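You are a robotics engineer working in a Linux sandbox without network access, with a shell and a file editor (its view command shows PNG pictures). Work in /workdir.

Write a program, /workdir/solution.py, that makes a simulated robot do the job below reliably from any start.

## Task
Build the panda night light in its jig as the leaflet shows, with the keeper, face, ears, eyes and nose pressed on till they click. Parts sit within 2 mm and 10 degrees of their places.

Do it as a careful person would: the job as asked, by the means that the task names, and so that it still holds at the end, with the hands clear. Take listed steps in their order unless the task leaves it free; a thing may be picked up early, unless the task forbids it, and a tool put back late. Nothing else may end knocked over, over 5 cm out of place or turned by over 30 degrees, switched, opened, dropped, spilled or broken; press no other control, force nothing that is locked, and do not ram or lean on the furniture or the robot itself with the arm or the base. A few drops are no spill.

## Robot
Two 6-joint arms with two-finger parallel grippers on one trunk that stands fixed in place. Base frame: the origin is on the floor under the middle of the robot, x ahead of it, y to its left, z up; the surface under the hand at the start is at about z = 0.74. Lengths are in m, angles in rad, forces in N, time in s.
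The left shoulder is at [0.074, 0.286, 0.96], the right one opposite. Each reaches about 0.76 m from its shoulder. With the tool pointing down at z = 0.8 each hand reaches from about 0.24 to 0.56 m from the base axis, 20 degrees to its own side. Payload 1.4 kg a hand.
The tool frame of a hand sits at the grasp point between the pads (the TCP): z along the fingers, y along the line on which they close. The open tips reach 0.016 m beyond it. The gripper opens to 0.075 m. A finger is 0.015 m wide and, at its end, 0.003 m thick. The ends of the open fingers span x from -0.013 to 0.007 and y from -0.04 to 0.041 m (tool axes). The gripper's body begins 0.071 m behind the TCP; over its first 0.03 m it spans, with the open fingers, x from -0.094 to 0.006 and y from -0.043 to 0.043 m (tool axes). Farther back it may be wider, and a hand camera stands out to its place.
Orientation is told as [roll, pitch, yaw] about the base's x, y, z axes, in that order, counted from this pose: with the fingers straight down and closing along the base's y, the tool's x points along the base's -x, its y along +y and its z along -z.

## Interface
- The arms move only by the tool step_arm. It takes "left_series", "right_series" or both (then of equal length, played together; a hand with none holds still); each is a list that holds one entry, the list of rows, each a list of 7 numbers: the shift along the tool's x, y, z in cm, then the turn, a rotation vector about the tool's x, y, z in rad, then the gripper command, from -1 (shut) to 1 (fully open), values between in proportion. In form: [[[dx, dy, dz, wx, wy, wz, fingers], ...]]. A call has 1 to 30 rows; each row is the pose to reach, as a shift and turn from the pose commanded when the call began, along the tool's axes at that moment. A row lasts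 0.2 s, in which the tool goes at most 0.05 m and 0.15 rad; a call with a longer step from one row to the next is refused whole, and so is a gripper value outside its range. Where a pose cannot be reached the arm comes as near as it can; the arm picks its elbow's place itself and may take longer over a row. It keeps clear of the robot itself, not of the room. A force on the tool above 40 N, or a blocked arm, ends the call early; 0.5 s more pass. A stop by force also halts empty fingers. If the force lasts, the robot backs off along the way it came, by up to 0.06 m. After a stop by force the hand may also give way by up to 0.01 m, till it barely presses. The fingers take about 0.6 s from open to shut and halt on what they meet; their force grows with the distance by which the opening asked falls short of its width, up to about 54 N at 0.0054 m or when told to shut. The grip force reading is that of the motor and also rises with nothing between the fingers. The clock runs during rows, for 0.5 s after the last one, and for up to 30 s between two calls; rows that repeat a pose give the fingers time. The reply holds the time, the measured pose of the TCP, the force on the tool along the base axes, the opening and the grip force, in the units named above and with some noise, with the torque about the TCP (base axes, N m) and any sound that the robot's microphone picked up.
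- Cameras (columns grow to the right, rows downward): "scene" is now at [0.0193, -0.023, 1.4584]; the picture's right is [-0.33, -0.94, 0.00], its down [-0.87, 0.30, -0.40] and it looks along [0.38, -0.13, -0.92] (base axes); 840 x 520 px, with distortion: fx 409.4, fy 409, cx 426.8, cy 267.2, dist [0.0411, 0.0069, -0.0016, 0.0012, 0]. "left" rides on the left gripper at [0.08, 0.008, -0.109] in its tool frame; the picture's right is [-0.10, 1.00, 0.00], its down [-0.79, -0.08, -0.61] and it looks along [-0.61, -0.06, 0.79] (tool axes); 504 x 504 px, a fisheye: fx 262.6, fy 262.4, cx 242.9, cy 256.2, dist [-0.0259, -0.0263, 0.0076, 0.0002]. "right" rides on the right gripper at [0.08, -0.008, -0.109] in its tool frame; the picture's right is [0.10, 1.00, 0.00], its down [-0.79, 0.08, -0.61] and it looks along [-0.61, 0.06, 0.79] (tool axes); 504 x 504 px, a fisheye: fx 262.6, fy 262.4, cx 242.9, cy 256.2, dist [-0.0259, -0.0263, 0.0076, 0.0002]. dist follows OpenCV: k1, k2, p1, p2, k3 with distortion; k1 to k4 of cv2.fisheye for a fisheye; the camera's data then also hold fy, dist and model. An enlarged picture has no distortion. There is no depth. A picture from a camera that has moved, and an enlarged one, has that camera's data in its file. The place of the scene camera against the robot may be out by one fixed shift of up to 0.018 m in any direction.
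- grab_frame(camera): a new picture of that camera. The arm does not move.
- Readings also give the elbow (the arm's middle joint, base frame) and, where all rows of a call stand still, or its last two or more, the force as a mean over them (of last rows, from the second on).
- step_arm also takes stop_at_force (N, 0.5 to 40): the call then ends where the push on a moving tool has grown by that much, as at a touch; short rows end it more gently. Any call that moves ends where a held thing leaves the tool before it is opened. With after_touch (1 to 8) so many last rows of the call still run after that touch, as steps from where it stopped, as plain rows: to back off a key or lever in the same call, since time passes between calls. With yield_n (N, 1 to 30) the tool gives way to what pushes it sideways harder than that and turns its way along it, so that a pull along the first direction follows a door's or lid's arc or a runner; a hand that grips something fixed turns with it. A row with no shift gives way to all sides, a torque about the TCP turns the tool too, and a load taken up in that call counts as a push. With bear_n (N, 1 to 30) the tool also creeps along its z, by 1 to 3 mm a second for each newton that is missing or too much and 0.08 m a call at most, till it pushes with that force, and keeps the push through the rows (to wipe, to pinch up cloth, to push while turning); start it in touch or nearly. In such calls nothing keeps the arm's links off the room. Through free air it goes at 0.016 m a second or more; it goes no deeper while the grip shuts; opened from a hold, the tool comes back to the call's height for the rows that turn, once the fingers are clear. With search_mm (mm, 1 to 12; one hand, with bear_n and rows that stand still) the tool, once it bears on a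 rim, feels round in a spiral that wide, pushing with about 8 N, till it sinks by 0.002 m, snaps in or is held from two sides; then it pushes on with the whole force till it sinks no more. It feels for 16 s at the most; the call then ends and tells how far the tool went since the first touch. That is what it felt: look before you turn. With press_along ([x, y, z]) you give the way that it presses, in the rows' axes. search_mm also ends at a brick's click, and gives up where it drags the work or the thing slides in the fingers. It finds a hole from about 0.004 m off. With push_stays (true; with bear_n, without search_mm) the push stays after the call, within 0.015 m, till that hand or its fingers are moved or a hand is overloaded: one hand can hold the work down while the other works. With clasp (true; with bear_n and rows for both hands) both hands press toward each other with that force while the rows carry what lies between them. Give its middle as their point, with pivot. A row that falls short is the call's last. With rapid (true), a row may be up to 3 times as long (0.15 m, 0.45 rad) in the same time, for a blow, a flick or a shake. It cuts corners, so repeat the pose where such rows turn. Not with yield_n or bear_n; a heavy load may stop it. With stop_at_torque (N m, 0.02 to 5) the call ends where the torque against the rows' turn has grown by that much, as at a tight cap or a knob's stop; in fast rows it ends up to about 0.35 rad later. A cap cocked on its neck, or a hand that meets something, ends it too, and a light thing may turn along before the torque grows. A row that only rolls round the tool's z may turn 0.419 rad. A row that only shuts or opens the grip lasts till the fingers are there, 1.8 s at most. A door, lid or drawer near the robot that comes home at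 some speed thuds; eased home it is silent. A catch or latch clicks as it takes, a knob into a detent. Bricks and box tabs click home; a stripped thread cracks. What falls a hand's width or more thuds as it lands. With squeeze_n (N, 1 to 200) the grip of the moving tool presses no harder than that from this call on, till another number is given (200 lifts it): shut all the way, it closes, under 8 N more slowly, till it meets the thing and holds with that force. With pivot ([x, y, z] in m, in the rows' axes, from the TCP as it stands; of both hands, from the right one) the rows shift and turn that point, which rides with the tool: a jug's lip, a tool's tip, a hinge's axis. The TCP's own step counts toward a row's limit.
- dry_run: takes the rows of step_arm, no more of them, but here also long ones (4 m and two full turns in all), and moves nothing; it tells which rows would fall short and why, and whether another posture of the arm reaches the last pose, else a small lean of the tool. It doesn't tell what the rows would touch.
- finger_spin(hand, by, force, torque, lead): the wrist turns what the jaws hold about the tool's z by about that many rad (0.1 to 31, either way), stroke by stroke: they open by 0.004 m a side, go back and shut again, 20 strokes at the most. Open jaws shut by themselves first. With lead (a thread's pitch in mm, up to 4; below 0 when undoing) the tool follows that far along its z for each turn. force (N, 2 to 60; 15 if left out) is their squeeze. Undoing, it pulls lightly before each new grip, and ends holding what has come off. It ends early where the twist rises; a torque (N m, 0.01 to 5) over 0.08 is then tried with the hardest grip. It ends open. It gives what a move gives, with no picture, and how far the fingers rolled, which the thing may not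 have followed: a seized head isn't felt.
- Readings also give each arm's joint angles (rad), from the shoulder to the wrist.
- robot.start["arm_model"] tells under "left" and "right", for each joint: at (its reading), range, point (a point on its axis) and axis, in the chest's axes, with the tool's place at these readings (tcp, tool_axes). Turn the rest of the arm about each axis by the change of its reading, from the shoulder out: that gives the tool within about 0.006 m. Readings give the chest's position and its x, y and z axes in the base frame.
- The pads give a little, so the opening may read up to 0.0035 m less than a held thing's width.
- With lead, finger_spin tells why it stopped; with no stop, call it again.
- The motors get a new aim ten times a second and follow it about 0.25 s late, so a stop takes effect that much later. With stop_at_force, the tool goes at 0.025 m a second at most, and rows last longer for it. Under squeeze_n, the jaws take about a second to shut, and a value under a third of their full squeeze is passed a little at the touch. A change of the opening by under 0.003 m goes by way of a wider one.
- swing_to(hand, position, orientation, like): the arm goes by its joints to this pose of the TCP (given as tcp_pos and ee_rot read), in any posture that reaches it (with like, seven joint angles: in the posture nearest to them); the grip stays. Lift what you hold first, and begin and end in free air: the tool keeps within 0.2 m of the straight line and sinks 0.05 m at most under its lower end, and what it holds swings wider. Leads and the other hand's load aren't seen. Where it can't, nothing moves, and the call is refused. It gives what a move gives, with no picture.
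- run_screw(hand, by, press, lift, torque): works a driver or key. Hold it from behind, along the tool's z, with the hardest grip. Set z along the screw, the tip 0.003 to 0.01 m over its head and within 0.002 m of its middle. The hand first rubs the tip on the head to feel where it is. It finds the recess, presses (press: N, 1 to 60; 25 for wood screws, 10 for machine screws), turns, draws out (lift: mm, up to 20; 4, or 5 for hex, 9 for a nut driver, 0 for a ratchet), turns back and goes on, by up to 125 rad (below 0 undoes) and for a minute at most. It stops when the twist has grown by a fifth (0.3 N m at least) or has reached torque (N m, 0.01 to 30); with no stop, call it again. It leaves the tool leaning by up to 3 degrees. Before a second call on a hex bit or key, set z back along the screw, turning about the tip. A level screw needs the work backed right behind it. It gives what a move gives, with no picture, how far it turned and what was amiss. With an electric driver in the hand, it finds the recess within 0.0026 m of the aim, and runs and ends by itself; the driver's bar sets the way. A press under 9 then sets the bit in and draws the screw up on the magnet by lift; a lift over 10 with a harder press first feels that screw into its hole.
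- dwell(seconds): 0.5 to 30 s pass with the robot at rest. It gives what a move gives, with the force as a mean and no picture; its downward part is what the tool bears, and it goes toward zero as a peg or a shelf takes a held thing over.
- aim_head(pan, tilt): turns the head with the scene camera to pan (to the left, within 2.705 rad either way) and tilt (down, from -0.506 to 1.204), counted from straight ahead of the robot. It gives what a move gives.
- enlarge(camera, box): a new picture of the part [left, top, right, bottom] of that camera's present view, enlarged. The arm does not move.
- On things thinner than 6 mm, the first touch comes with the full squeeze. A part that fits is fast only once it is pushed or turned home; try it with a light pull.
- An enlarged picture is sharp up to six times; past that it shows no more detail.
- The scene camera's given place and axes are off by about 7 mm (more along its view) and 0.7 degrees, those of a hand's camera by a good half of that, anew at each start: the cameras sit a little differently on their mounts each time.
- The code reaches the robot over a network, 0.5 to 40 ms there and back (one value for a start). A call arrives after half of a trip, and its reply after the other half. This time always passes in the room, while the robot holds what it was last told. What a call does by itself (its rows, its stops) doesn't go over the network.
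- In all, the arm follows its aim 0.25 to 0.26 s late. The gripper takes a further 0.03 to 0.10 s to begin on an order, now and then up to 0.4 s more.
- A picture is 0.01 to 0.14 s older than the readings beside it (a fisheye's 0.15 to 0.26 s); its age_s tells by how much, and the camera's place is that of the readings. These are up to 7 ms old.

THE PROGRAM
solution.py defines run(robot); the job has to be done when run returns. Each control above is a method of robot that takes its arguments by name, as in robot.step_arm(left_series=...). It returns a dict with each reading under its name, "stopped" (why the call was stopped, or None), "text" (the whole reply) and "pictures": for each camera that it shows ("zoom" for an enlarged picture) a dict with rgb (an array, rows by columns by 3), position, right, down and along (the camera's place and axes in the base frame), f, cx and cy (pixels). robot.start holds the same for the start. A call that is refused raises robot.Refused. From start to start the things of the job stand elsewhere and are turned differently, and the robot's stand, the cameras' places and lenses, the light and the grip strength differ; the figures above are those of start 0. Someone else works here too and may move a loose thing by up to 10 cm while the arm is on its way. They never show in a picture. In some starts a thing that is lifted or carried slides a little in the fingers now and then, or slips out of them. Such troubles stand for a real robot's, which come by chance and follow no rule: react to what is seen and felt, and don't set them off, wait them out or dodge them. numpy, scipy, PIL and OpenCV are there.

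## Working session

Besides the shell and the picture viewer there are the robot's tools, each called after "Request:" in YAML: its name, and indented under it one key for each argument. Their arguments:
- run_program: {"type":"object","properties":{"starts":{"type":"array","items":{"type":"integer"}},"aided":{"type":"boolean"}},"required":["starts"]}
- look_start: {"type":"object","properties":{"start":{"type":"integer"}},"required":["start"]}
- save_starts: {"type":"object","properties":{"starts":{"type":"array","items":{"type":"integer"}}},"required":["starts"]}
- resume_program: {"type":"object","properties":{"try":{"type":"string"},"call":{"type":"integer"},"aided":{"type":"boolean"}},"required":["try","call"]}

Start 0 reads:
time: 0.0
left_tcp_pos: [0.269, 0.0477, 0.9891]
left_ee_rot: [-0.003, -0.009, -0.012]
left_contact_force: [-0.9, 0.4, 0.0]
left_ft_torque: [0.01, -0.02, -0.01]
left_finger_gap: 0.075
left_gripper_force: 0.0
left_joint angles: [0.787, 0.325, 0.0, 1.41, 1.398, 1.574, 0.777]
left_elbow: [0.1358, 0.2246, 1.2112]
right_tcp_pos: [0.3423, -0.2901, 0.9875]
right_ee_rot: [0.012, -0.003, 0.002]
right_contact_force: [-0.8, 0.4, -1.1]
right_ft_torque: [0.0, 0.01, -0.02]
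right_finger_gap: 0.0751
right_gripper_force: 0.1
right_joint angles: [0.024, 0.204, 0.0, 1.571, 1.363, 1.559, 0.021]
right_elbow: [0.1337, -0.2992, 1.2186]
chest position: [-0.0, -0.0002, 0.9599]
chest axes: [[1.0, 0.0, 0.0], [0.0, 1.0, 0.0], [0.0, 0.0, 1.0]]
head pan, tilt: [-0.339, 1.161]
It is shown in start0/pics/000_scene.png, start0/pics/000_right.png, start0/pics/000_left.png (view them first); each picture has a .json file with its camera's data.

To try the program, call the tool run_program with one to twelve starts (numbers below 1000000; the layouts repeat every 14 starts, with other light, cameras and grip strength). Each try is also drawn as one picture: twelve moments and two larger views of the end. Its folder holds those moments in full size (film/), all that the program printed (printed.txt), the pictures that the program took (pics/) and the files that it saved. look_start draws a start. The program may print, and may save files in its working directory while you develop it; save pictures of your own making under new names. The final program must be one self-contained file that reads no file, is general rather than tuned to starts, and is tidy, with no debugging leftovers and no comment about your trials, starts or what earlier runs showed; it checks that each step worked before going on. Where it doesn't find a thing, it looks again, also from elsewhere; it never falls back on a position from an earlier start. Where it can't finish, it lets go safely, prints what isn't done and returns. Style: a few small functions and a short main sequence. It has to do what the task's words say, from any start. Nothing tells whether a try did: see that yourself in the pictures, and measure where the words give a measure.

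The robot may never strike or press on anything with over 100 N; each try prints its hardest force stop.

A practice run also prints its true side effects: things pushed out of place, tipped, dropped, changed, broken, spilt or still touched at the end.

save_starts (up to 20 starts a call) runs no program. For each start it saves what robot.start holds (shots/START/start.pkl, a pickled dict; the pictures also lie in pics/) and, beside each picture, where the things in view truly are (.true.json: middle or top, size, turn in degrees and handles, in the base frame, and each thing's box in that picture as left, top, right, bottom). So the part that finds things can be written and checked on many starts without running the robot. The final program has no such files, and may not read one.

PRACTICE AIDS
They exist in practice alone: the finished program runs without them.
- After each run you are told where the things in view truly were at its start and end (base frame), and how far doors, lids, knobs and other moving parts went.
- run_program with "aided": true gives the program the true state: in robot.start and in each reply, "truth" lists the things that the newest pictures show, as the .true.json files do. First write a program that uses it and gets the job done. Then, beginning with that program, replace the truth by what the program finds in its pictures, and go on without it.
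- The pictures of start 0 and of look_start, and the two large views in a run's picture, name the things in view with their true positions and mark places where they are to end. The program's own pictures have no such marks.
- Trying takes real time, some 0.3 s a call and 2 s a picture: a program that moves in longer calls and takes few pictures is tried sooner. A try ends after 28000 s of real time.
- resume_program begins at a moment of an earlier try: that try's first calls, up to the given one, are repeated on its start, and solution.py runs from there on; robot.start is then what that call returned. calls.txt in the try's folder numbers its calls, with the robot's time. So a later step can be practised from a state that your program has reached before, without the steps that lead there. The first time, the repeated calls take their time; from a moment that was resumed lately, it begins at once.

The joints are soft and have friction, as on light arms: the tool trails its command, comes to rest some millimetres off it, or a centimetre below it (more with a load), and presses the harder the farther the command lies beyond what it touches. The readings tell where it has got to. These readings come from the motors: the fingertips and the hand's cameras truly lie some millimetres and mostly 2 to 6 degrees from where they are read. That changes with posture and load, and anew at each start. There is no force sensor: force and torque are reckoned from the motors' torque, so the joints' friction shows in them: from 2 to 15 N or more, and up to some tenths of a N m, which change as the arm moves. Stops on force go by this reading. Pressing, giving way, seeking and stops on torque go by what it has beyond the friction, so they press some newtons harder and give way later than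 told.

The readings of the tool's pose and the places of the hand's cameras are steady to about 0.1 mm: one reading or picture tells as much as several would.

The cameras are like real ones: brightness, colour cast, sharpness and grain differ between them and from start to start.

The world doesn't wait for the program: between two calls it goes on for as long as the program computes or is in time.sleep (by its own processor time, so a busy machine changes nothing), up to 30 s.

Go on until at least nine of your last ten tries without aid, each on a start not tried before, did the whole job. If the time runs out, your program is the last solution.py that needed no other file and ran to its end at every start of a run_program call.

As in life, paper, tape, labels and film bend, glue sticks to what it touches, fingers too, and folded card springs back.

```bash
cd /workdir; ls -laR . | head -50; cat start0/pics/*.json; nproc; free -g; python3 -c "import cv2, scipy, numpy; print(cv2.__version__, scipy.__version__, numpy.__version__)"; pip list 2>/dev/null
```

```text
.:
total 16
drwxr-xr-x  4 agent agent 4096 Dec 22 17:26 .
drwxr-xr-x 22 root  root  4096 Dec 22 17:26 ..
drwxr-xr-x  2 agent agent 4096 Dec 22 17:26 pics
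drwxr-xr-x  3 agent agent 4096 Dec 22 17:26 start0

./pics:
total 8
drwxr-xr-x 2 agent agent 4096 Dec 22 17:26 .
drwxr-xr-x 4 agent agent 4096 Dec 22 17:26 ..

./start0:
total 12
drwxr-xr-x 3 agent agent 4096 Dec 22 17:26 .
drwxr-xr-x 4 agent agent 4096 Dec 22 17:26 ..
drwxr-xr-x 2 agent agent 4096 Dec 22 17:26 pics

./start0/pics:
total 1256
drwxr-xr-x 2 agent agent   4096 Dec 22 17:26 .
drwxr-xr-x 3 agent agent   4096 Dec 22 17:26 ..
-rw-r--r-- 1 agent agent    276 Jan  1  1970 000_left.json
-rw-r--r-- 1 agent agent 334780 Jan  1  1970 000_left.png
-rw-r--r-- 1 agent agent    274 Jan  1  1970 000_right.json
-rw-r--r-- 1 agent agent 340159 Jan  1  1970 000_right.png
-rw-r--r-- 1 agent agent    276 Jan  1  1970 000_scene.json
-rw-r--r-- 1 agent agent 585313 Jan  1  1970 000_scene.png
{"position": [0.1868, 0.0562, 1.0964], "right": [0.1087, 0.9941, -0.0039], "down": [0.7813, -0.083, 0.6187], "along": [0.6146, -0.0703, -0.7856], "f": 262.6, "cx": 242.9, "cy": 256.2, "fy": 262.4, "dist": [-0.0259, -0.0263, 0.0076, 0.0002], "model": "fisheye", "age_s": 0.194}{"position": [0.2617, -0.2988, 1.0951], "right": [-0.0999, 0.9949, 0.0104], "down": [0.786, 0.0726, 0.614], "along": [0.6101, 0.0695, -0.7893], "f": 262.6, "cx": 242.9, "cy": 256.2, "fy": 262.4, "dist": [-0.0259, -0.0263, 0.0076, 0.0002], "model": "fisheye", "age_s": 0.195}{"position": [0.0193, -0.023, 1.4584], "right": [-0.3314, -0.9435, 0.0], "down": [-0.8655, 0.304, -0.3981], "along": [0.3756, -0.1319, -0.9174], "f": 409.4, "cx": 426.8, "cy": 267.2, "fy": 409.0, "dist": [0.0411, 0.0069, -0.0016, 0.0012, 0], "model": "radial", "age_s": 0.047}2
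               total        used        free      shared  buff/cache   available
Mem:               3           0           3           0           0           3
Swap:              0           0           0
4.12.0 1.16.1 2.3.5
```

View /workdir/start0/pics/000_scene.png

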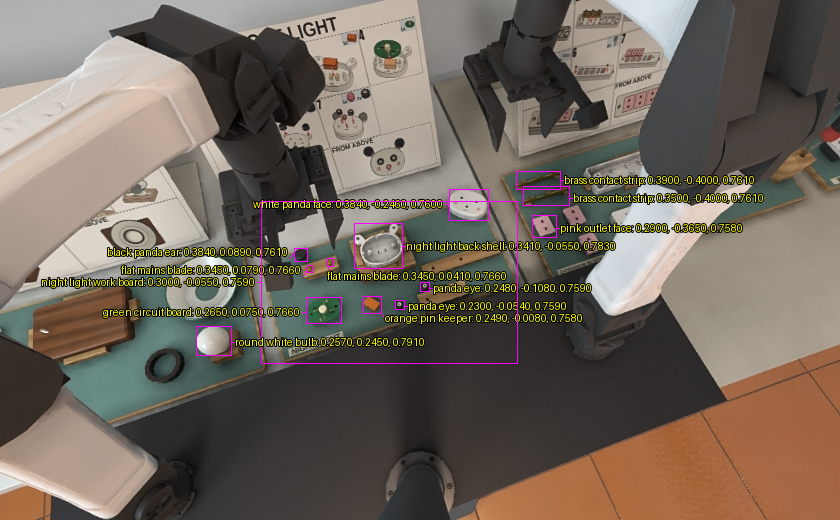

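View /workdir/start0/pics/000_right.png

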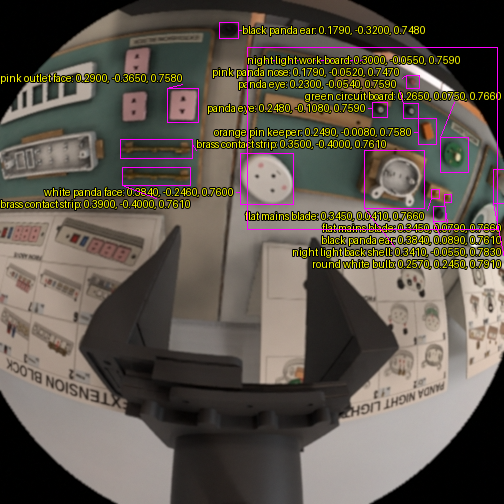

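View /workdir/start0/pics/000_left.png

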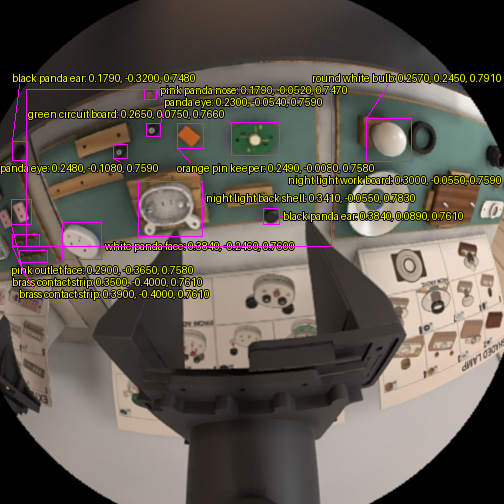

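Request:
save_starts:
  starts: [0,1,2,3,4,5,6,7,8,9,10,11,12,13]

```text
shots/0: start.pkl, pics/000_scene.true.json, pics/000_right.true.json, pics/000_left.true.json
shots/1: start.pkl, pics/000_scene.true.json, pics/000_right.true.json, pics/000_left.true.json
shots/2: start.pkl, pics/000_scene.true.json, pics/000_right.true.json, pics/000_left.true.json
shots/3: start.pkl, pics/000_scene.true.json, pics/000_right.true.json, pics/000_left.true.json
shots/4: start.pkl, pics/000_scene.true.json, pics/000_right.true.json, pics/000_left.true.json
shots/5: start.pkl, pics/000_scene.true.json, pics/000_right.true.json, pics/000_left.true.json
shots/6: start.pkl, pics/000_scene.true.json, pics/000_right.true.json, pics/000_left.true.json
shots/7: start.pkl, pics/000_scene.true.json, pics/000_right.true.json, pics/000_left.true.json
shots/8: start.pkl, pics/000_scene.true.json, pics/000_right.true.json, pics/000_left.true.json
shots/9: start.pkl, pics/000_scene.true.json, pics/000_right.true.json, pics/000_left.true.json
shots/10: start.pkl, pics/000_scene.true.json, pics/000_right.true.json, pics/000_left.true.json
shots/11: start.pkl, pics/000_scene.true.json, pics/000_right.true.json, pics/000_left.true.json
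shots/12: start.pkl, pics/000_scene.true.json, pics/000_right.true.json, pics/000_left.true.json
shots/13: start.pkl, pics/000_scene.true.json, pics/000_right.true.json, pics/000_left.true.json
```

Request:
look_start:
  start: 1

```text
time: 0.0
left_tcp_pos: [0.3129, 0.1157, 0.9878]
left_ee_rot: [-0.002, -0.005, -0.011]
left_contact_force: [0.1, -0.1, 0.0]
left_ft_torque: [-0.03, 0.01, -0.02]
left_finger_gap: 0.0748
left_gripper_force: 0.2
left_joint angles: [0.559, 0.295, 0.0, 1.454, 1.388, 1.573, 0.546]
left_elbow: [0.1419, 0.2499, 1.215]
right_tcp_pos: [0.3006, -0.1412, 0.9874]
right_ee_rot: [0.012, 0.0, 0.01]
right_contact_force: [-0.8, -0.2, 0.2]
right_ft_torque: [0.02, 0.02, -0.01]
right_finger_gap: 0.0748
right_gripper_force: 0.0
right_joint angles: [0.504, 0.199, 0.0, 1.576, 1.36, 1.56, 0.494]
right_elbow: [0.1218, -0.2649, 1.2212]
chest position: [-0.0001, -0.0, 0.9601]
chest axes: [[1.0, 0.0004, 0.0], [-0.0004, 1.0, 0.0], [0.0, 0.0, 1.0]]
head pan, tilt: [-0.106, 1.103]
pictures: runs/002_start1/pics/000_scene.png, runs/002_start1/pics/000_right.png, runs/002_start1/pics/000_left.png
```

```bash
cd /workdir; ls shots/0 shots/0/pics; cat shots/0/pics/000_scene.true.json; echo; cat shots/0/pics/000_left.true.json; echo; python3 -c "
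import pickle
s=pickle.load(open('shots/0/start.pkl','rb'))
for k,v in s.items():
    if k=='pictures':
        for c,p in v.items(): print(c,{a:(b if a!='rgb' else b.shape) for a,b in p.items()})
    else: print(k,':',v)
"
```

```text
shots/0:
pics
start.pkl

shots/0/pics:
000_left.json
000_left.png
000_left.true.json
000_right.json
000_right.png
000_right.true.json
000_scene.json
000_scene.png
000_scene.true.json
{"time_s": 0.0, "things": [{"name": "green circuit board", "centre": [0.265, 0.075, 0.766], "size": [0.06, 0.043, 0.012], "yaw": -90.0, "tilt": 0, "foot_top_z": [0.76, 0.772], "box": [306, 297, 341, 323]}, {"name": "flat mains blade", "centre": [0.345, 0.079, 0.766], "size": [0.006, 0.01, 0.027], "yaw": -90.0, "tilt": 0, "foot_top_z": [0.753, 0.78], "box": [307, 265, 312, 272]}, {"name": "flat mains blade", "centre": [0.345, 0.041, 0.766], "size": [0.006, 0.01, 0.027], "yaw": -90.0, "tilt": 0, "foot_top_z": [0.753, 0.78], "box": [327, 258, 333, 266]}, {"name": "orange pin keeper", "centre": [0.249, -0.008, 0.758], "size": [0.026, 0.017, 0.012], "yaw": -142.0, "tilt": 0, "foot_top_z": [0.752, 0.764], "box": [363, 296, 381, 313]}, {"name": "white panda face", "centre": [0.384, -0.246, 0.76], "size": [0.076, 0.06, 0.016], "yaw": -127.0, "tilt": 2, "foot_top_z": [0.751, 0.769], "box": [449, 189, 488, 220]}, {"name": "black panda ear", "centre": [0.384, 0.089, 0.761], "size": [0.022, 0.022, 0.017], "yaw": -133.0, "tilt": 0, "foot_top_z": [0.752, 0.769], "box": [294, 248, 307, 261]}, {"name": "black panda ear", "centre": [0.179, -0.32, 0.748], "size": [0.022, 0.022, 0.017], "yaw": 116.0, "tilt": 180, "foot_top_z": [0.74, 0.757]}, {"name": "panda eye", "centre": [0.248, -0.108, 0.759], "size": [0.016, 0.016, 0.014], "yaw": -79.0, "tilt": 0, "foot_top_z": [0.752, 0.766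], "box": [420, 282, 429, 291]}, {"name": "panda eye", "centre": [0.23, -0.054, 0.759], "size": [0.016, 0.016, 0.014], "yaw": 138.0, "tilt": 0, "foot_top_z": [0.752, 0.766], "box": [395, 300, 404, 309]}, {"name": "pink panda nose", "centre": [0.179, -0.052, 0.747], "size": [0.012, 0.012, 0.014], "yaw": -41.0, "tilt": 0, "foot_top_z": [0.74, 0.754]}, {"name": "night light back shell", "centre": [0.341, -0.055, 0.783], "size": [0.085, 0.071, 0.021], "yaw": -90.0, "tilt": 0, "foot_top_z": [0.772, 0.793], "box": [354, 223, 402, 268]}, {"name": "pink outlet face", "centre": [0.29, -0.365, 0.758], "size": [0.031, 0.039, 0.012], "yaw": -90.0, "tilt": 0, "foot_top_z": [0.752, 0.764], "box": [532, 215, 556, 237]}, {"name": "brass contact strip", "centre": [0.35, -0.4, 0.761], "size": [0.096, 0.004, 0.019], "yaw": -90.0, "tilt": 0, "foot_top_z": [0.752, 0.771], "box": [523, 186, 569, 205]}, {"name": "brass contact strip", "centre": [0.39, -0.4, 0.761], "size": [0.096, 0.004, 0.019], "yaw": -90.0, "tilt": 0, "foot_top_z": [0.752, 0.771], "box": [516, 171, 560, 189]}, {"name": "night light work board", "centre": [0.3, -0.055, 0.759], "size": [0.44, 0.2, 0.038], "yaw": -90.0, "tilt": 0, "foot_top_z": [0.74, 0.778], "box": [261, 201, 517, 363]}, {"name": "round white bulb", "centre": [0.257, 0.245, 0.791], "size": [0.045, 0.045, 0.078], "yaw": -90.0, "tilt": 0, "foot_top_z": [0.752, 0.83], "box": [196, 326, 231, 355]}]}
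{"time_s": 0.0, "things": [{"name": "green circuit board", "centre": [0.265, 0.075, 0.766], "size": [0.06, 0.043, 0.012], "yaw": -90.0, "tilt": 0, "foot_top_z": [0.76, 0.772], "box": [231, 122, 279, 155]}, {"name": "flat mains blade", "centre": [0.345, 0.079, 0.766], "size": [0.006, 0.01, 0.027], "yaw": -90.0, "tilt": 0, "foot_top_z": [0.753, 0.78]}, {"name": "flat mains blade", "centre": [0.345, 0.041, 0.766], "size": [0.006, 0.01, 0.027], "yaw": -90.0, "tilt": 0, "foot_top_z": [0.753, 0.78]}, {"name": "orange pin keeper", "centre": [0.249, -0.008, 0.758], "size": [0.026, 0.017, 0.012], "yaw": -142.0, "tilt": 0, "foot_top_z": [0.752, 0.764], "box": [177, 123, 203, 148]}, {"name": "white panda face", "centre": [0.384, -0.246, 0.76], "size": [0.076, 0.06, 0.016], "yaw": -127.0, "tilt": 2, "foot_top_z": [0.751, 0.769], "box": [62, 222, 101, 259]}, {"name": "black panda ear", "centre": [0.384, 0.089, 0.761], "size": [0.022, 0.022, 0.017], "yaw": -133.0, "tilt": 0, "foot_top_z": [0.752, 0.769], "box": [263, 208, 279, 224]}, {"name": "black panda ear", "centre": [0.179, -0.32, 0.748], "size": [0.022, 0.022, 0.017], "yaw": 116.0, "tilt": 180, "foot_top_z": [0.74, 0.757], "box": [12, 141, 27, 160]}, {"name": "panda eye", "centre": [0.248, -0.108, 0.759], "size": [0.016, 0.016, 0.014], "yaw": -79.0, "tilt": 0, "foot_top_z": [0.752, 0.766], "box": [113, 144, 127, 158]}, {"name": "panda eye", "centre": [0.23, -0.054, 0.759], "size": [0.016, 0.016, 0.014], "yaw": 138.0, "tilt": 0, "foot_top_z": [0.752, 0.766], "box": [146, 123, 160, 136]}, {"name": "pink panda nose", "centre": [0.179, -0.052, 0.747], "size": [0.012, 0.012, 0.014], "yaw": -41.0, "tilt": 0, "foot_top_z": [0.74, 0.754], "box": [144, 89, 156, 99]}, {"name": "night light back shell", "centre": [0.341, -0.055, 0.783], "size":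 [0.085, 0.071, 0.021], "yaw": -90.0, "tilt": 0, "foot_top_z": [0.772, 0.793], "box": [138, 181, 202, 236]}, {"name": "pink outlet face", "centre": [0.29, -0.365, 0.758], "size": [0.031, 0.039, 0.012], "yaw": -90.0, "tilt": 0, "foot_top_z": [0.752, 0.764], "box": [11, 199, 31, 224]}, {"name": "brass contact strip", "centre": [0.35, -0.4, 0.761], "size": [0.096, 0.004, 0.019], "yaw": -90.0, "tilt": 0, "foot_top_z": [0.752, 0.771], "box": [12, 234, 39, 246]}, {"name": "brass contact strip", "centre": [0.39, -0.4, 0.761], "size": [0.096, 0.004, 0.019], "yaw": -90.0, "tilt": 0, "foot_top_z": [0.752, 0.771], "box": [19, 250, 47, 262]}, {"name": "night light work board", "centre": [0.3, -0.055, 0.759], "size": [0.44, 0.2, 0.038], "yaw": -90.0, "tilt": 0, "foot_top_z": [0.74, 0.778], "box": [26, 89, 331, 246]}, {"name": "round white bulb", "centre": [0.257, 0.245, 0.791], "size": [0.045, 0.045, 0.078], "yaw": -90.0, "tilt": 0, "foot_top_z": [0.752, 0.83], "box": [366, 118, 411, 161]}]}
stopped : None
text : time: 0.0
left_tcp_pos: [0.269, 0.0477, 0.9891]
left_ee_rot: [-0.003, -0.009, -0.012]
left_contact_force: [-0.9, 0.4, 0.0]
left_ft_torque: [0.01, -0.02, -0.01]
left_finger_gap: 0.075
left_gripper_force: 0.0
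left_joint angles: [0.787, 0.325, 0.0, 1.41, 1.398, 1.574, 0.777]
left_elbow: [0.1358, 0.2246, 1.2112]
right_tcp_pos: [0.3423, -0.2901, 0.9875]
right_ee_rot: [0.012, -0.003, 0.002]
right_contact_force: [-0.8, 0.4, -1.1]
right_ft_torque: [0.0, 0.01, -0.02]
right_finger_gap: 0.0751
right_gripper_force: 0.1
right_joint angles: [0.024, 0.204, 0.0, 1.571, 1.363, 1.559, 0.021]
right_elbow: [0.1337, -0.2992, 1.2186]
chest position: [-0.0, -0.0002, 0.9599]
chest axes: [[1.0, 0.0, 0.0], [0.0, 1.0, 0.0], [0.0, 0.0, 1.0]]
head pan, tilt: [-0.339, 1.161]
time : 0.0
left_tcp_pos : [0.269, 0.0477, 0.9891]
left_ee_rot : [-0.003, -0.009, -0.012]
left_contact_force : [-0.9, 0.4, 0.0]
left_ft_torque : [0.01, -0.02, -0.01]
left_finger_gap : 0.075
left_gripper_force : 0.0
left_joint angles : [0.787, 0.325, 0.0, 1.41, 1.398, 1.574, 0.777]
left_elbow : [0.1358, 0.2246, 1.2112]
right_tcp_pos : [0.3423, -0.2901, 0.9875]
right_ee_rot : [0.012, -0.003, 0.002]
right_contact_force : [-0.8, 0.4, -1.1]
right_ft_torque : [0.0, 0.01, -0.02]
right_finger_gap : 0.0751
right_gripper_force : 0.1
right_joint angles : [0.024, 0.204, 0.0, 1.571, 1.363, 1.559, 0.021]
right_elbow : [0.1337, -0.2992, 1.2186]
chest position : [-0.0, -0.0002, 0.9599]
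chest axes : [[1.0, 0.0, 0.0], [0.0, 1.0, 0.0], [0.0, 0.0, 1.0]]
head pan, tilt : [-0.339, 1.161]
scene {'position': array([ 0.0193, -0.023 ,  1.4584]), 'right': array([-0.3314, -0.9435,  0.    ]), 'down': array([-0.8655,  0.304 , -0.3981]), 'along': array([ 0.3756, -0.1319, -0.9174]), 'f': 409.4, 'cx': 426.8, 'cy': 267.2, 'fy': 409.0, 'dist': array([ 0.0411,  0.0069, -0.0016,  0.0012,  0.    ]), 'model': 'radial', 'age_s': 0.047, 'rgb': (520, 840, 3)}
right {'position': array([ 0.2617, -0.2988,  1.0951]), 'right': array([-0.0999,  0.9949,  0.0104]), 'down': array([0.786 , 0.0726, 0.614 ]), 'along': array([ 0.6101,  0.0695, -0.7893]), 'f': 262.6, 'cx': 242.9, 'cy': 256.2, 'fy': 262.4, 'dist': array([-0.0259, -0.0263,  0.0076,  0.0002]), 'model': 'fisheye', 'age_s': 0.195, 'rgb': (504, 504, 3)}
left {'position': array([0.1868, 0.0562, 1.0964]), 'right': array([ 0.1087,  0.9941, -0.0039]), 'down': array([ 0.7813, -0.083 ,  0.6187]), 'along': array([ 0.6146, -0.0703, -0.7856]), 'f': 262.6, 'cx': 242.9, 'cy': 256.2, 'fy': 262.4, 'dist': array([-0.0259, -0.0263,  0.0076,  0.0002]), 'model': 'fisheye', 'age_s': 0.194, 'rgb': (504, 504, 3)}
arm_model : {'left': {'at': [0.78732, 0.32428, 0.0, 1.41023, 1.39836, 1.57516, 0.7758], 'range': [[-2.58309, 3.01942], [-1.53589, 2.05949], [0.0, 0.0], [0.03491, 3.05433], [-1.53589, 1.53589], [0.03491, 3.10669], [-2.05949, 2.05949]], 'point': [[0.06, 0.3, -0.0409], [0.0741, 0.2858, 0.0], [0.0741, 0.2858, 0.0], [0.1335, 0.2262, 0.2502], [0.311, 0.048, 0.2695], [0.3393, 0.0196, 0.1959], [0.3118, 0.0475, 0.1602]], 'axis': [[0.0, 0.0, -1.0], [0.7084, 0.7058, 0.0], [0.0, 0.0, 0.0], [0.7084, 0.7058, 0.0], [0.7084, 0.7058, 0.0], [0.7057, -0.7084, 0.0087], [-0.0092, 0.0031, 1.0]], 'slides': [False, False, False, False, False, False, False], 'tcp':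 [0.269, 0.0476, 0.0288], 'tool_axes': [[-0.9999, 0.0114, -0.0092], [0.0114, 0.9999, -0.003], [0.0092, -0.0031, -1.0]]}, 'right': {'at': [0.02391, 0.20403, 0.0, 1.57062, 1.3638, 1.55858, 0.02164], 'range': [[-2.58309, 3.01942], [-1.53589, 2.05949], [0.0, 0.0], [0.03491, 3.05433], [-1.53589, 1.53589], [0.03491, 3.10669], [-2.05949, 2.05949]], 'point': [[0.06, -0.3, -0.0409], [0.08, -0.2995, 0.0], [0.08, -0.2995, 0.0], [0.1335, -0.2982, 0.2585], [0.3855, -0.2922, 0.2677], [0.4252, -0.2912, 0.1938], [0.3858, -0.2917, 0.1584]], 'axis': [[0.0, 0.0, 1.0], [-0.024, 0.9997, 0.0], [0.0, 0.0, 0.0], [-0.024, 0.9997, 0.0], [-0.024, 0.9997, 0.0], [-0.9997, -0.024, -0.0031], [0.0028, 0.0124, -0.9999]], 'slides': [False, False, False, False, False, False, False], 'tcp': [0.3422, -0.2902, 0.0273], 'tool_axes': [[-1.0, -0.0023, -0.0029], [-0.0024, 0.9999, 0.0124], [0.0028, 0.0124, -0.9999]]}}
```

View /workdir/runs/002_start1/pics/000_scene.png

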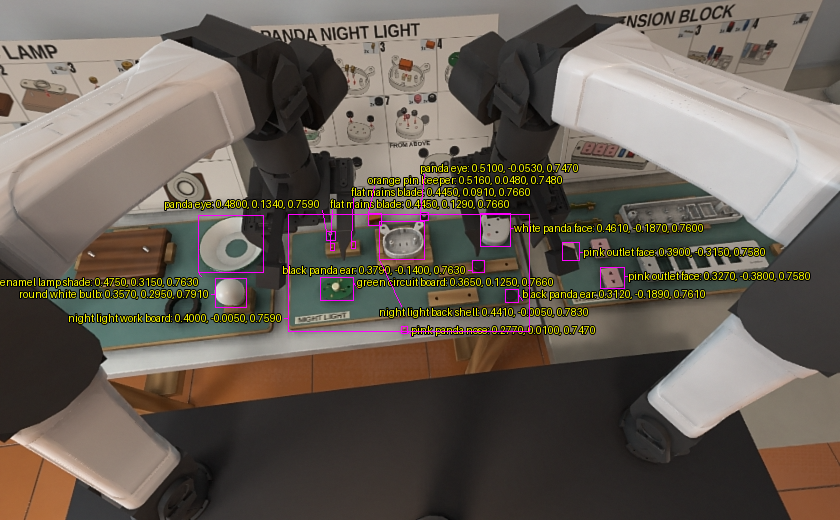

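```bash
cd /workdir; cat > tab.py <<'E'
import json,sys,glob
for s in (sys.argv[1:] or range(14)):
    seen={}
    for c in ['scene','left','right']:
        for t in json.load(open(f'shots/{s}/pics/000_{c}.true.json'))['things']:
            seen[(t['name'],tuple(t['centre']))]=t
    print('---',s)
    for k,t in sorted(seen.items()):
        if any(w in k[0] for w in ['panda','night','keeper','mains','circuit']):
            print(f"{k[0]:26s}",t['centre'],t['size'],t['yaw'],t['tilt'],t['foot_top_z'],[x for x in t if x not in('name','centre','size','yaw','tilt','foot_top_z','box')])
E
python3 tab.py
```

```text
--- 0
black panda ear            [0.179, -0.32, 0.748] [0.022, 0.022, 0.017] 116.0 180 [0.74, 0.757] []
black panda ear            [0.384, 0.089, 0.761] [0.022, 0.022, 0.017] -133.0 0 [0.752, 0.769] []
flat mains blade           [0.345, 0.041, 0.766] [0.006, 0.01, 0.027] -90.0 0 [0.753, 0.78] []
flat mains blade           [0.345, 0.079, 0.766] [0.006, 0.01, 0.027] -90.0 0 [0.753, 0.78] []
green circuit board        [0.265, 0.075, 0.766] [0.06, 0.043, 0.012] -90.0 0 [0.76, 0.772] []
night light back shell     [0.341, -0.055, 0.783] [0.085, 0.071, 0.021] -90.0 0 [0.772, 0.793] []
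night light work board     [0.3, -0.055, 0.759] [0.44, 0.2, 0.038] -90.0 0 [0.74, 0.778] []
orange pin keeper          [0.249, -0.008, 0.758] [0.026, 0.017, 0.012] -142.0 0 [0.752, 0.764] []
panda eye                  [0.23, -0.054, 0.759] [0.016, 0.016, 0.014] 138.0 0 [0.752, 0.766] []
panda eye                  [0.248, -0.108, 0.759] [0.016, 0.016, 0.014] -79.0 0 [0.752, 0.766] []
pink panda nose            [0.179, -0.052, 0.747] [0.012, 0.012, 0.014] -41.0 0 [0.74, 0.754] []
white panda face           [0.384, -0.246, 0.76] [0.076, 0.06, 0.016] -127.0 2 [0.751, 0.769] []
--- 1
black panda ear            [0.312, -0.189, 0.761] [0.022, 0.022, 0.017] -39.0 0 [0.752, 0.769] []
black panda ear            [0.379, -0.14, 0.763] [0.022, 0.022, 0.017] -80.0 0 [0.754, 0.771] []
flat mains blade           [0.445, 0.091, 0.766] [0.006, 0.01, 0.027] -90.0 0 [0.753, 0.78] []
flat mains blade           [0.445, 0.129, 0.766] [0.006, 0.01, 0.027] -90.0 0 [0.753, 0.78] []
green circuit board        [0.365, 0.125, 0.766] [0.06, 0.043, 0.012] -90.0 0 [0.76, 0.772] []
night light back shell     [0.441, -0.005, 0.783] [0.085, 0.071, 0.021] -90.0 0 [0.772, 0.793] []
night light work board     [0.4, -0.005, 0.759] [0.44, 0.2, 0.038] -90.0 0 [0.74, 0.778] []
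orange pin keeper          [0.516, 0.048, 0.748] [0.026, 0.017, 0.012] 101.0 90 [0.74, 0.757] []
panda eye                  [0.48, 0.134, 0.759] [0.016, 0.016, 0.014] -35.0 0 [0.752, 0.766] []
panda eye                  [0.51, -0.053, 0.747] [0.016, 0.016, 0.014] 32.0 0 [0.74, 0.754] []
pink panda nose            [0.277, 0.01, 0.747] [0.012, 0.012, 0.014] -59.0 180 [0.74, 0.754] []
white panda face           [0.461, -0.187, 0.76] [0.076, 0.06, 0.016] 165.0 0 [0.752, 0.768] []
--- 2
black panda ear            [0.405, -0.184, 0.761] [0.022, 0.022, 0.017] -81.0 0 [0.752, 0.769] []
black panda ear            [0.41, -0.284, 0.761] [0.022, 0.022, 0.017] 95.0 0 [0.752, 0.769] []
flat mains blade           [0.445, 0.029, 0.766] [0.006, 0.01, 0.027] -90.0 0 [0.753, 0.78] []
green circuit board        [0.365, 0.025, 0.766] [0.06, 0.043, 0.012] -90.0 0 [0.76, 0.772] []
night light back shell     [0.441, -0.105, 0.783] [0.085, 0.071, 0.021] -90.0 0 [0.772, 0.793] []
night light work board     [0.4, -0.105, 0.759] [0.44, 0.2, 0.038] -90.0 0 [0.74, 0.778] []
orange pin keeper          [0.29, -0.027, 0.752] [0.026, 0.017, 0.012] 53.0 28 [0.74, 0.765] []
panda eye                  [0.281, -0.098, 0.747] [0.016, 0.016, 0.014] 172.0 0 [0.74, 0.754] []
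panda eye                  [0.45, -0.346, 0.748] [0.016, 0.016, 0.014] 1.0 90 [0.737, 0.759] []
white panda face           [0.307, -0.288, 0.76] [0.076, 0.06, 0.016] 103.0 4 [0.75, 0.77] []
--- 3
black panda ear            [0.323, -0.004, 0.761] [0.022, 0.022, 0.017] 155.0 0 [0.752, 0.769] []
black panda ear            [0.353, -0.104, 0.761] [0.022, 0.022, 0.017] -63.0 0 [0.752, 0.769] []
flat mains blade           [0.395, 0.091, 0.766] [0.006, 0.01, 0.027] -90.0 0 [0.753, 0.78] []
flat mains blade           [0.395, 0.129, 0.766] [0.006, 0.01, 0.027] -90.0 0 [0.753, 0.78] []
green circuit board        [0.315, 0.125, 0.766] [0.06, 0.043, 0.012] -90.0 0 [0.76, 0.772] []
night light back shell     [0.391, -0.005, 0.783] [0.085, 0.071, 0.021] -90.0 0 [0.772, 0.793] []
night light work board     [0.35, -0.005, 0.759] [0.44, 0.2, 0.038] -90.0 0 [0.74, 0.778] []
orange pin keeper          [0.226, 0.173, 0.748] [0.026, 0.017, 0.012] 114.0 90 [0.74, 0.757] []
panda eye                  [0.436, -0.063, 0.759] [0.016, 0.016, 0.014] 82.0 0 [0.752, 0.766] []
panda eye                  [0.478, 0.058, 0.747] [0.016, 0.016, 0.014] 148.0 180 [0.74, 0.754] []
pink panda nose            [0.42, 0.139, 0.759] [0.012, 0.012, 0.014] 89.0 0 [0.752, 0.766] []
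white panda face           [0.25, -0.187, 0.759] [0.076, 0.06, 0.016] -107.0 20 [0.737, 0.781] []
--- 4
black panda ear            [0.329, 0.025, 0.748] [0.022, 0.022, 0.017] -112.0 0 [0.74, 0.757] []
black panda ear            [0.392, 0.065, 0.761] [0.022, 0.022, 0.017] 174.0 0 [0.752, 0.769] []
green circuit board        [0.415, 0.125, 0.766] [0.06, 0.043, 0.012] -90.0 0 [0.76, 0.772] []
night light back shell     [0.491, -0.005, 0.783] [0.085, 0.071, 0.021] -90.0 0 [0.772, 0.793] []
night light work board     [0.45, -0.005, 0.759] [0.44, 0.2, 0.038] -90.0 0 [0.74, 0.778] []
orange pin keeper          [0.517, 0.167, 0.758] [0.026, 0.017, 0.012] -152.0 0 [0.752, 0.764] []
panda eye                  [0.496, -0.223, 0.758] [0.016, 0.016, 0.014] -179.0 0 [0.751, 0.765] []
panda eye                  [0.59, -0.075, 0.746] [0.016, 0.016, 0.014] -49.0 45 [0.733, 0.759] []
pink panda nose            [0.572, -0.01, 0.747] [0.012, 0.012, 0.014] 136.0 0 [0.74, 0.754] []
white panda face           [0.538, -0.161, 0.76] [0.076, 0.06, 0.016] -168.0 0 [0.752, 0.768] []
--- 5
black panda ear            [0.273, -0.201, 0.748] [0.022, 0.022, 0.017] 39.0 0 [0.74, 0.757] []
black panda ear            [0.391, 0.139, 0.761] [0.022, 0.022, 0.017] -179.0 0 [0.752, 0.769] []
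flat mains blade           [0.445, 0.041, 0.766] [0.006, 0.01, 0.027] -90.0 0 [0.753, 0.78] []
green circuit board        [0.365, 0.075, 0.766] [0.06, 0.043, 0.012] -90.0 0 [0.76, 0.772] []
night light back shell     [0.441, -0.055, 0.783] [0.085, 0.071, 0.021] -90.0 0 [0.772, 0.793] []
night light work board     [0.4, -0.055, 0.759] [0.44, 0.2, 0.038] -90.0 0 [0.74, 0.778] []
orange pin keeper          [0.287, 0.139, 0.746] [0.026, 0.017, 0.012] 95.0 0 [0.74, 0.752] []
panda eye                  [0.32, -0.204, 0.759] [0.016, 0.016, 0.014] 38.0 0 [0.752, 0.766] []
panda eye                  [0.372, 0.023, 0.759] [0.016, 0.016, 0.014] 180.0 0 [0.752, 0.766] []
pink panda nose            [0.308, -0.248, 0.759] [0.012, 0.012, 0.014] -148.0 0 [0.752, 0.766] []
white panda face           [0.451, -0.164, 0.76] [0.076, 0.06, 0.016] -105.0 0 [0.752, 0.768] []
--- 6
black panda ear            [0.323, -0.274, 0.748] [0.022, 0.022, 0.017] 97.0 180 [0.74, 0.757] []
black panda ear            [0.353, -0.008, 0.761] [0.022, 0.022, 0.017] 174.0 0 [0.752, 0.769] []
flat mains blade           [0.445, 0.091, 0.766] [0.006, 0.01, 0.027] -90.0 0 [0.753, 0.78] []
flat mains blade           [0.445, 0.129, 0.766] [0.006, 0.01, 0.027] -90.0 0 [0.753, 0.78] []
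green circuit board        [0.365, 0.125, 0.766] [0.06, 0.043, 0.012] -90.0 0 [0.76, 0.772] []
orange pin keeper          [0.513, 0.041, 0.746] [0.026, 0.017, 0.012] -99.0 0 [0.74, 0.752] []
panda eye                  [0.308, 0.063, 0.759] [0.016, 0.016, 0.014] -157.0 0 [0.752, 0.766] []
panda eye                  [0.52, -0.078, 0.747] [0.016, 0.016, 0.014] -24.0 0 [0.74, 0.754] []
pink panda nose            [0.28, -0.166, 0.747] [0.012, 0.012, 0.014] -61.0 0 [0.74, 0.754] []
white panda face           [0.5, -0.157, 0.759] [0.076, 0.06, 0.016] -108.0 22 [0.737, 0.782] []
--- 7
black panda ear            [0.278, -0.236, 0.748] [0.022, 0.022, 0.017] -43.0 0 [0.74, 0.757] []
black panda ear            [0.35, -0.108, 0.761] [0.022, 0.022, 0.017] -26.0 0 [0.752, 0.769] []
flat mains blade           [0.445, -0.009, 0.766] [0.006, 0.01, 0.027] -90.0 0 [0.753, 0.78] []
flat mains blade           [0.445, 0.029, 0.766] [0.006, 0.01, 0.027] -90.0 0 [0.753, 0.78] []
green circuit board        [0.365, 0.025, 0.766] [0.06, 0.043, 0.012] -90.0 0 [0.76, 0.772] []
orange pin keeper          [0.337, -0.048, 0.758] [0.026, 0.017, 0.012] 179.0 0 [0.752, 0.764] []
panda eye                  [0.292, 0.008, 0.747] [0.016, 0.016, 0.014] 135.0 0 [0.74, 0.754] []
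panda eye                  [0.383, -0.379, 0.746] [0.016, 0.016, 0.014] 123.0 45 [0.733, 0.759] []
pink panda nose            [0.317, -0.31, 0.759] [0.012, 0.012, 0.014] -60.0 0 [0.752, 0.766] []
white panda face           [0.472, -0.282, 0.76] [0.076, 0.06, 0.016] 36.0 0 [0.752, 0.768] []
--- 8
black panda ear            [0.239, -0.272, 0.748] [0.022, 0.022, 0.017] -32.0 0 [0.74, 0.757] []
black panda ear            [0.417, -0.174, 0.761] [0.022, 0.022, 0.017] -66.0 0 [0.752, 0.769] []
flat mains blade           [0.395, 0.041, 0.766] [0.006, 0.01, 0.027] -90.0 0 [0.753, 0.78] []
flat mains blade           [0.395, 0.079, 0.766] [0.006, 0.01, 0.027] -90.0 0 [0.753, 0.78] []
green circuit board        [0.315, 0.075, 0.766] [0.06, 0.043, 0.012] -90.0 0 [0.76, 0.772] []
night light back shell     [0.391, -0.055, 0.783] [0.085, 0.071, 0.021] -90.0 0 [0.772, 0.793] []
night light work board     [0.35, -0.055, 0.759] [0.44, 0.2, 0.038] -90.0 0 [0.74, 0.778] []
orange pin keeper          [0.471, 0.157, 0.746] [0.026, 0.017, 0.012] 12.0 0 [0.74, 0.752] []
panda eye                  [0.368, -0.237, 0.759] [0.016, 0.016, 0.014] -60.0 0 [0.752, 0.766] []
panda eye                  [0.463, -0.06, 0.747] [0.016, 0.016, 0.014] -104.0 0 [0.74, 0.754] []
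pink panda nose            [0.416, 0.139, 0.759] [0.012, 0.012, 0.014] -49.0 0 [0.752, 0.766] []
white panda face           [0.292, -0.022, 0.76] [0.076, 0.06, 0.016] -143.0 0 [0.752, 0.768] []
--- 9
black panda ear            [0.338, -0.181, 0.761] [0.022, 0.022, 0.017] -32.0 0 [0.752, 0.769] []
black panda ear            [0.412, -0.088, 0.748] [0.022, 0.022, 0.017] 127.0 0 [0.74, 0.757] []
flat mains blade           [0.345, 0.091, 0.766] [0.006, 0.01, 0.027] -90.0 0 [0.753, 0.78] []
flat mains blade           [0.345, 0.129, 0.766] [0.006, 0.01, 0.027] -90.0 0 [0.753, 0.78] []
green circuit board        [0.265, 0.125, 0.766] [0.06, 0.043, 0.012] -90.0 0 [0.76, 0.772] []
night light back shell     [0.341, -0.005, 0.783] [0.085, 0.071, 0.021] -90.0 0 [0.772, 0.793] []
night light work board     [0.3, -0.005, 0.759] [0.44, 0.2, 0.038] -90.0 0 [0.74, 0.778] []
orange pin keeper          [0.391, 0.036, 0.758] [0.026, 0.017, 0.012] 3.0 0 [0.752, 0.764] []
panda eye                  [0.205, 0.107, 0.759] [0.016, 0.016, 0.014] 77.0 0 [0.752, 0.766] []
panda eye                  [0.364, -0.086, 0.759] [0.016, 0.016, 0.014] 115.0 0 [0.752, 0.766] []
pink panda nose            [0.282, -0.034, 0.759] [0.012, 0.012, 0.014] 72.0 0 [0.752, 0.766] []
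white panda face           [0.214, -0.183, 0.76] [0.076, 0.06, 0.016] 84.0 0 [0.752, 0.768] []
--- 10
black panda ear            [0.352, -0.165, 0.76] [0.022, 0.022, 0.017] 163.0 34 [0.746, 0.774] []
black panda ear            [0.421, -0.185, 0.761] [0.022, 0.022, 0.017] 12.0 0 [0.752, 0.769] []
green circuit board        [0.365, 0.125, 0.766] [0.06, 0.043, 0.012] -90.0 0 [0.76, 0.772] []
night light back shell     [0.441, -0.005, 0.783] [0.085, 0.071, 0.021] -90.0 0 [0.772, 0.793] []
night light work board     [0.4, -0.005, 0.759] [0.44, 0.2, 0.038] -90.0 0 [0.74, 0.778] []
orange pin keeper          [0.491, -0.096, 0.758] [0.026, 0.017, 0.012] 74.0 0 [0.752, 0.764] []
panda eye                  [0.279, -0.128, 0.747] [0.016, 0.016, 0.014] -140.0 0 [0.74, 0.754] []
panda eye                  [0.499, 0.037, 0.758] [0.016, 0.016, 0.014] -88.0 0 [0.751, 0.765] []
white panda face           [0.328, 0.021, 0.76] [0.076, 0.06, 0.016] 18.0 0 [0.752, 0.768] []
--- 11
black panda ear            [0.385, -0.034, 0.748] [0.022, 0.022, 0.017] 21.0 0 [0.74, 0.757] []
black panda ear            [0.515, 0.229, 0.761] [0.022, 0.022, 0.017] 39.0 0 [0.752, 0.769] []
green circuit board        [0.465, 0.175, 0.766] [0.06, 0.043, 0.012] -90.0 0 [0.76, 0.772] []
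night light back shell     [0.541, 0.045, 0.783] [0.085, 0.071, 0.021] -90.0 0 [0.772, 0.793] []
night light work board     [0.5, 0.045, 0.759] [0.44, 0.2, 0.038] -90.0 0 [0.74, 0.778] []
orange pin keeper          [0.373, 0.159, 0.746] [0.026, 0.017, 0.012] 177.0 0 [0.74, 0.752] []
panda eye                  [0.382, -0.158, 0.747] [0.016, 0.016, 0.014] 175.0 0 [0.74, 0.754] []
pink panda nose            [0.546, -0.078, 0.759] [0.012, 0.012, 0.014] 167.0 0 [0.752, 0.766] []
white panda face           [0.555, -0.146, 0.76] [0.076, 0.06, 0.016] 33.0 0 [0.752, 0.768] []
--- 12
black panda ear            [0.45, -0.219, 0.761] [0.022, 0.022, 0.017] -109.0 0 [0.752, 0.769] []
black panda ear            [0.468, 0.018, 0.761] [0.022, 0.022, 0.017] 79.0 0 [0.752, 0.769] []
green circuit board        [0.465, 0.075, 0.766] [0.06, 0.043, 0.012] -90.0 0 [0.76, 0.772] []
night light back shell     [0.541, -0.055, 0.783] [0.085, 0.071, 0.021] -90.0 0 [0.772, 0.793] []
night light work board     [0.5, -0.055, 0.759] [0.44, 0.2, 0.038] -90.0 0 [0.74, 0.778] []
orange pin keeper          [0.475, 0.153, 0.758] [0.026, 0.017, 0.012] -122.0 0 [0.752, 0.764] []
panda eye                  [0.375, -0.19, 0.747] [0.016, 0.016, 0.014] -63.0 0 [0.74, 0.754] []
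panda eye                  [0.482, -0.078, 0.759] [0.016, 0.016, 0.014] -137.0 0 [0.752, 0.766] []
white panda face           [0.559, -0.241, 0.76] [0.076, 0.06, 0.016] 30.0 0 [0.752, 0.768] []
--- 13
black panda ear            [0.405, 0.019, 0.761] [0.022, 0.022, 0.017] -131.0 0 [0.752, 0.769] []
black panda ear            [0.557, -0.266, 0.748] [0.022, 0.022, 0.017] 151.0 180 [0.74, 0.757] []
green circuit board        [0.465, 0.125, 0.766] [0.06, 0.043, 0.012] -90.0 0 [0.76, 0.772] []
night light back shell     [0.541, -0.005, 0.783] [0.085, 0.071, 0.021] -90.0 0 [0.772, 0.793] []
night light work board     [0.5, -0.005, 0.759] [0.44, 0.2, 0.038] -90.0 0 [0.74, 0.778] []
orange pin keeper          [0.662, 0.13, 0.746] [0.026, 0.017, 0.012] -66.0 0 [0.74, 0.752] []
panda eye                  [0.492, -0.273, 0.746] [0.016, 0.016, 0.014] 180.0 45 [0.735, 0.758] []
panda eye                  [0.625, 0.029, 0.747] [0.016, 0.016, 0.014] 78.0 0 [0.74, 0.754] []
pink panda nose            [0.38, -0.024, 0.747] [0.012, 0.012, 0.014] 50.0 0 [0.74, 0.754] []
white panda face           [0.558, -0.093, 0.76] [0.076, 0.06, 0.016] -165.0 0 [0.752, 0.768] []
```

```bash
cd /workdir; cat > solution.py <<'E'
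import numpy as np
from scipy.spatial.transform import Rotation as Rot
R0=np.diag([-1.,1,-1])
def run(robot):
    print([m for m in dir(robot) if not m.startswith('_')])
    r=robot.swing_to(hand='left',position=[0.25,0.35,1.0],orientation=[0,0,0]); print(r['text'])
    r=robot.swing_to(hand='right',position=[0.25,-0.35,1.0],orientation=[0,0,0]); print(r['text'])
    r=robot.aim_head(pan=0,tilt=0.85); print(r['text'], r['pictures'].keys())
    r=robot.grab_frame(camera='scene'); print(r['text'])
    for box in [(260,90,400,180),(380,90,520,180),(260,170,400,260),(380,170,520,260),(280,80,560,260),(280,280,560,440)]:
        r=robot.enlarge(camera='scene',box=list(box)); print(r['text'], {k:(v if k!='rgb' else v.shape) for k,v in r['pictures']['zoom'].items()})
E
```

```text
(no output)
```

Request:
run_program:
  starts: [1]
  aided: true

```text
start 1: the program ran to its end; ended at 4 s after 10 calls; force stops 0; side effects: none; picture: runs/003_start1/film.png
truly, at the start (base frame, m): green circuit board middle [0.365, 0.125, 0.766], turned -90.0 degrees; flat mains blade middle [0.445, 0.129, 0.766], turned -90.0 degrees; flat mains blade middle [0.445, 0.091, 0.766], turned -90.0 degrees; orange pin keeper middle [0.516, 0.048, 0.748], turned 101.0 degrees; white panda face middle [0.461, -0.187, 0.76], turned 165.0 degrees; black panda ear middle [0.312, -0.189, 0.761], turned -39.0 degrees; black panda ear middle [0.379, -0.14, 0.763], turned -80.0 degrees; panda eye middle [0.48, 0.134, 0.759], turned -35.0 degrees; panda eye middle [0.51, -0.053, 0.747], turned 32.0 degrees; pink panda nose middle [0.277, 0.01, 0.747], turned -59.0 degrees; round white bulb middle [0.357, 0.295, 0.791], turned -90.0 degrees; night light back shell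 middle [0.441, -0.005, 0.783], turned -90.0 degrees; night light work board middle [0.4, -0.005, 0.759], turned -90.0 degrees; pink outlet face middle [0.39, -0.315, 0.758], turned -90.0 degrees; pink outlet face middle [0.327, -0.38, 0.758], turned -90.0 degrees; enamel lamp shade middle [0.475, 0.315, 0.763], turned -90.0 degrees
truly, at the end (base frame, m): green circuit board middle [0.365, 0.125, 0.766], turned -90.0 degrees; flat mains blade middle [0.445, 0.129, 0.766], turned -90.0 degrees; flat mains blade middle [0.445, 0.091, 0.766], turned -90.0 degrees; orange pin keeper middle [0.516, 0.048, 0.748], turned 101.0 degrees; white panda face middle [0.461, -0.187, 0.76], turned 165.0 degrees; black panda ear middle [0.312, -0.189, 0.761], turned -39.0 degrees; black panda ear middle [0.379, -0.14, 0.763], turned -80.0 degrees; panda eye middle [0.48, 0.134, 0.759], turned -35.0 degrees; panda eye middle [0.51, -0.053, 0.747], turned 32.0 degrees; pink panda nose middle [0.277, 0.01, 0.747], turned -59.0 degrees; round white bulb middle [0.357, 0.295, 0.791], turned -90.0 degrees; pink outlet face middle [0.327, -0.38, 0.758], turned -90.0 degrees; black shade ring middle [0.36, 0.395, 0.758], turned -90.0 degrees; pink outlet face middle [0.39, -0.38, 0.758], turned -90.0 degrees; pink outlet face middle [0.39, -0.315, 0.758], turned -90.0 degrees; brass contact strip middle [0.45, -0.35, 0.761], turned -90.0 degrees
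: [0.2535, 0.3515, 1.0003]
left_ee_rot: [0.009, 0.002, 0.007]
left_contact_force: [3.1, 0.3, 2.1]
left_ft_torque: [0.04, 0.01, 0.04]
left_finger_gap: 0.0748
left_gripper_force: 0.0
left_joint angles: [-0.209, -0.108, 0.0, 1.848, 1.401, 1.58, -0.201]
left_elbow: [0.0516, 0.2985, 1.2232]
right_tcp_pos: [0.2548, -0.3508, 1.0002]
right_ee_rot: [-0.003, -0.009, -0.01]
right_contact_force: [2.4, 0.0, 1.8]
right_ft_torque: [0.0, -0.05, -0.03]
right_finger_gap: 0.0748
right_gripper_force: 0.0
right_joint angles: [-0.209, -0.112, 0.0, 1.848, 1.396, 1.573, -0.201]
right_elbow: [0.0515, -0.2983, 1.2219]
chest position: [-0.0001, -0.0, 0.9601]
chest axes: [[1.0, 0.0, 0.0], [0.0, 1.0, 0.0], [0.0, 0.0, 1.0]]
head pan, tilt: [0.0, 0.85] dict_keys([])
taken
5.82 times; it has an f, cx and cy of its own {'position': array([0.0494, 0.    , 1.4842]), 'right': array([ 0., -1.,  0.]), 'down': array([-0.7517,  0.    , -0.6596]), 'along': array([ 0.6596,  0.    , -0.7517]), 'f': 2429.0, 'cx': 979.1, 'cy': 1022.2, 'age_s': 0.035, 'rgb': (519, 840, 3)}
5.84 times; it has an f, cx and cy of its own {'position': array([0.0494, 0.    , 1.4842]), 'right': array([ 0., -1.,  0.]), 'down': array([-0.7516,  0.    , -0.6596]), 'along': array([ 0.6596,  0.    , -0.7516]), 'f': 2440.1, 'cx': 285.6, 'cy': 1026.8, 'age_s': 0.042, 'rgb': (519, 840, 3)}
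5.78 times; it has an f, cx and cy of its own {'position': array([0.0494, 0.    , 1.4842]), 'right': array([ 0., -1.,  0.]), 'down': array([-0.7516,  0.    , -0.6596]), 'along': array([ 0.6596,  0.    , -0.7516]), 'f': 2411.5, 'cx': 976.3, 'cy': 560.0, 'age_s': 0.038, 'rgb': (519, 840, 3)}
5.78 times; it has an f, cx and cy of its own {'position': array([0.0494, 0.    , 1.4842]), 'right': array([ 0., -1.,  0.]), 'down': array([-0.7516,  0.    , -0.6596]), 'along': array([ 0.6596,  0.    , -0.7516]), 'f': 2413.6, 'cx': 286.5, 'cy': 560.6, 'age_s': 0.045, 'rgb': (519, 840, 3)}
2.91 times; it has an f, cx and cy of its own {'position': array([0.0494, 0.    , 1.4842]), 'right': array([ 0., -1.,  0.]), 'down': array([-0.7516,  0.    , -0.6596]), 'along': array([ 0.6596,  0.    , -0.7516]), 'f': 1215.6, 'cx': 439.9, 'cy': 540.0, 'age_s': 0.041, 'rgb': (519, 840, 3)}
3.01 times; it has an f, cx and cy of its own {'position': array([0.0494, 0.    , 1.4842]), 'right': array([ 0., -1.,  0.]), 'down': array([-0.7516,  0.    , -0.6596]), 'along': array([ 0.6596,  0.    , -0.7516]), 'f': 1258.1, 'cx': 440.7, 'cy': -19.1, 'age_s': 0.048, 'rgb': (519, 840, 3)}
```

```bash
cd /workdir; ls -R runs/003_start1; cat runs/003_start1/calls.txt; head -3 runs/003_start1/printed.txt
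```

```text
runs/003_start1:
calls.txt
film
film.png
pics
printed.txt
solution.py

runs/003_start1/film:
00_0s.png
01_0s.png
02_0s.png
03_4s.png
04_4s.png
05_4s.png
06_4s.png
07_4s.png
08_4s.png
09_4s.png
10_4s.png
11_4s.png

runs/003_start1/pics:
000_left.json
000_left.png
000_right.json
000_right.png
000_scene.json
000_scene.png
004_scene.json
004_scene.png
005_zoom.json
005_zoom.png
006_zoom.json
006_zoom.png
007_zoom.json
007_zoom.png
008_zoom.json
008_zoom.png
009_zoom.json
009_zoom.png
010_zoom.json
010_zoom.png
1 1.3 s swing_to
2 2.4 s swing_to
3 3.6 s aim_head
4 3.6 s grab_frame
5 3.7 s enlarge
6 3.7 s enlarge
7 3.7 s enlarge
8 3.8 s enlarge
9 3.8 s enlarge
10 3.8 s enlarge
['Refused', 'start']
time: 1.3
left_tcp_pos: [0.255, 0.3487, 1.0011]
```

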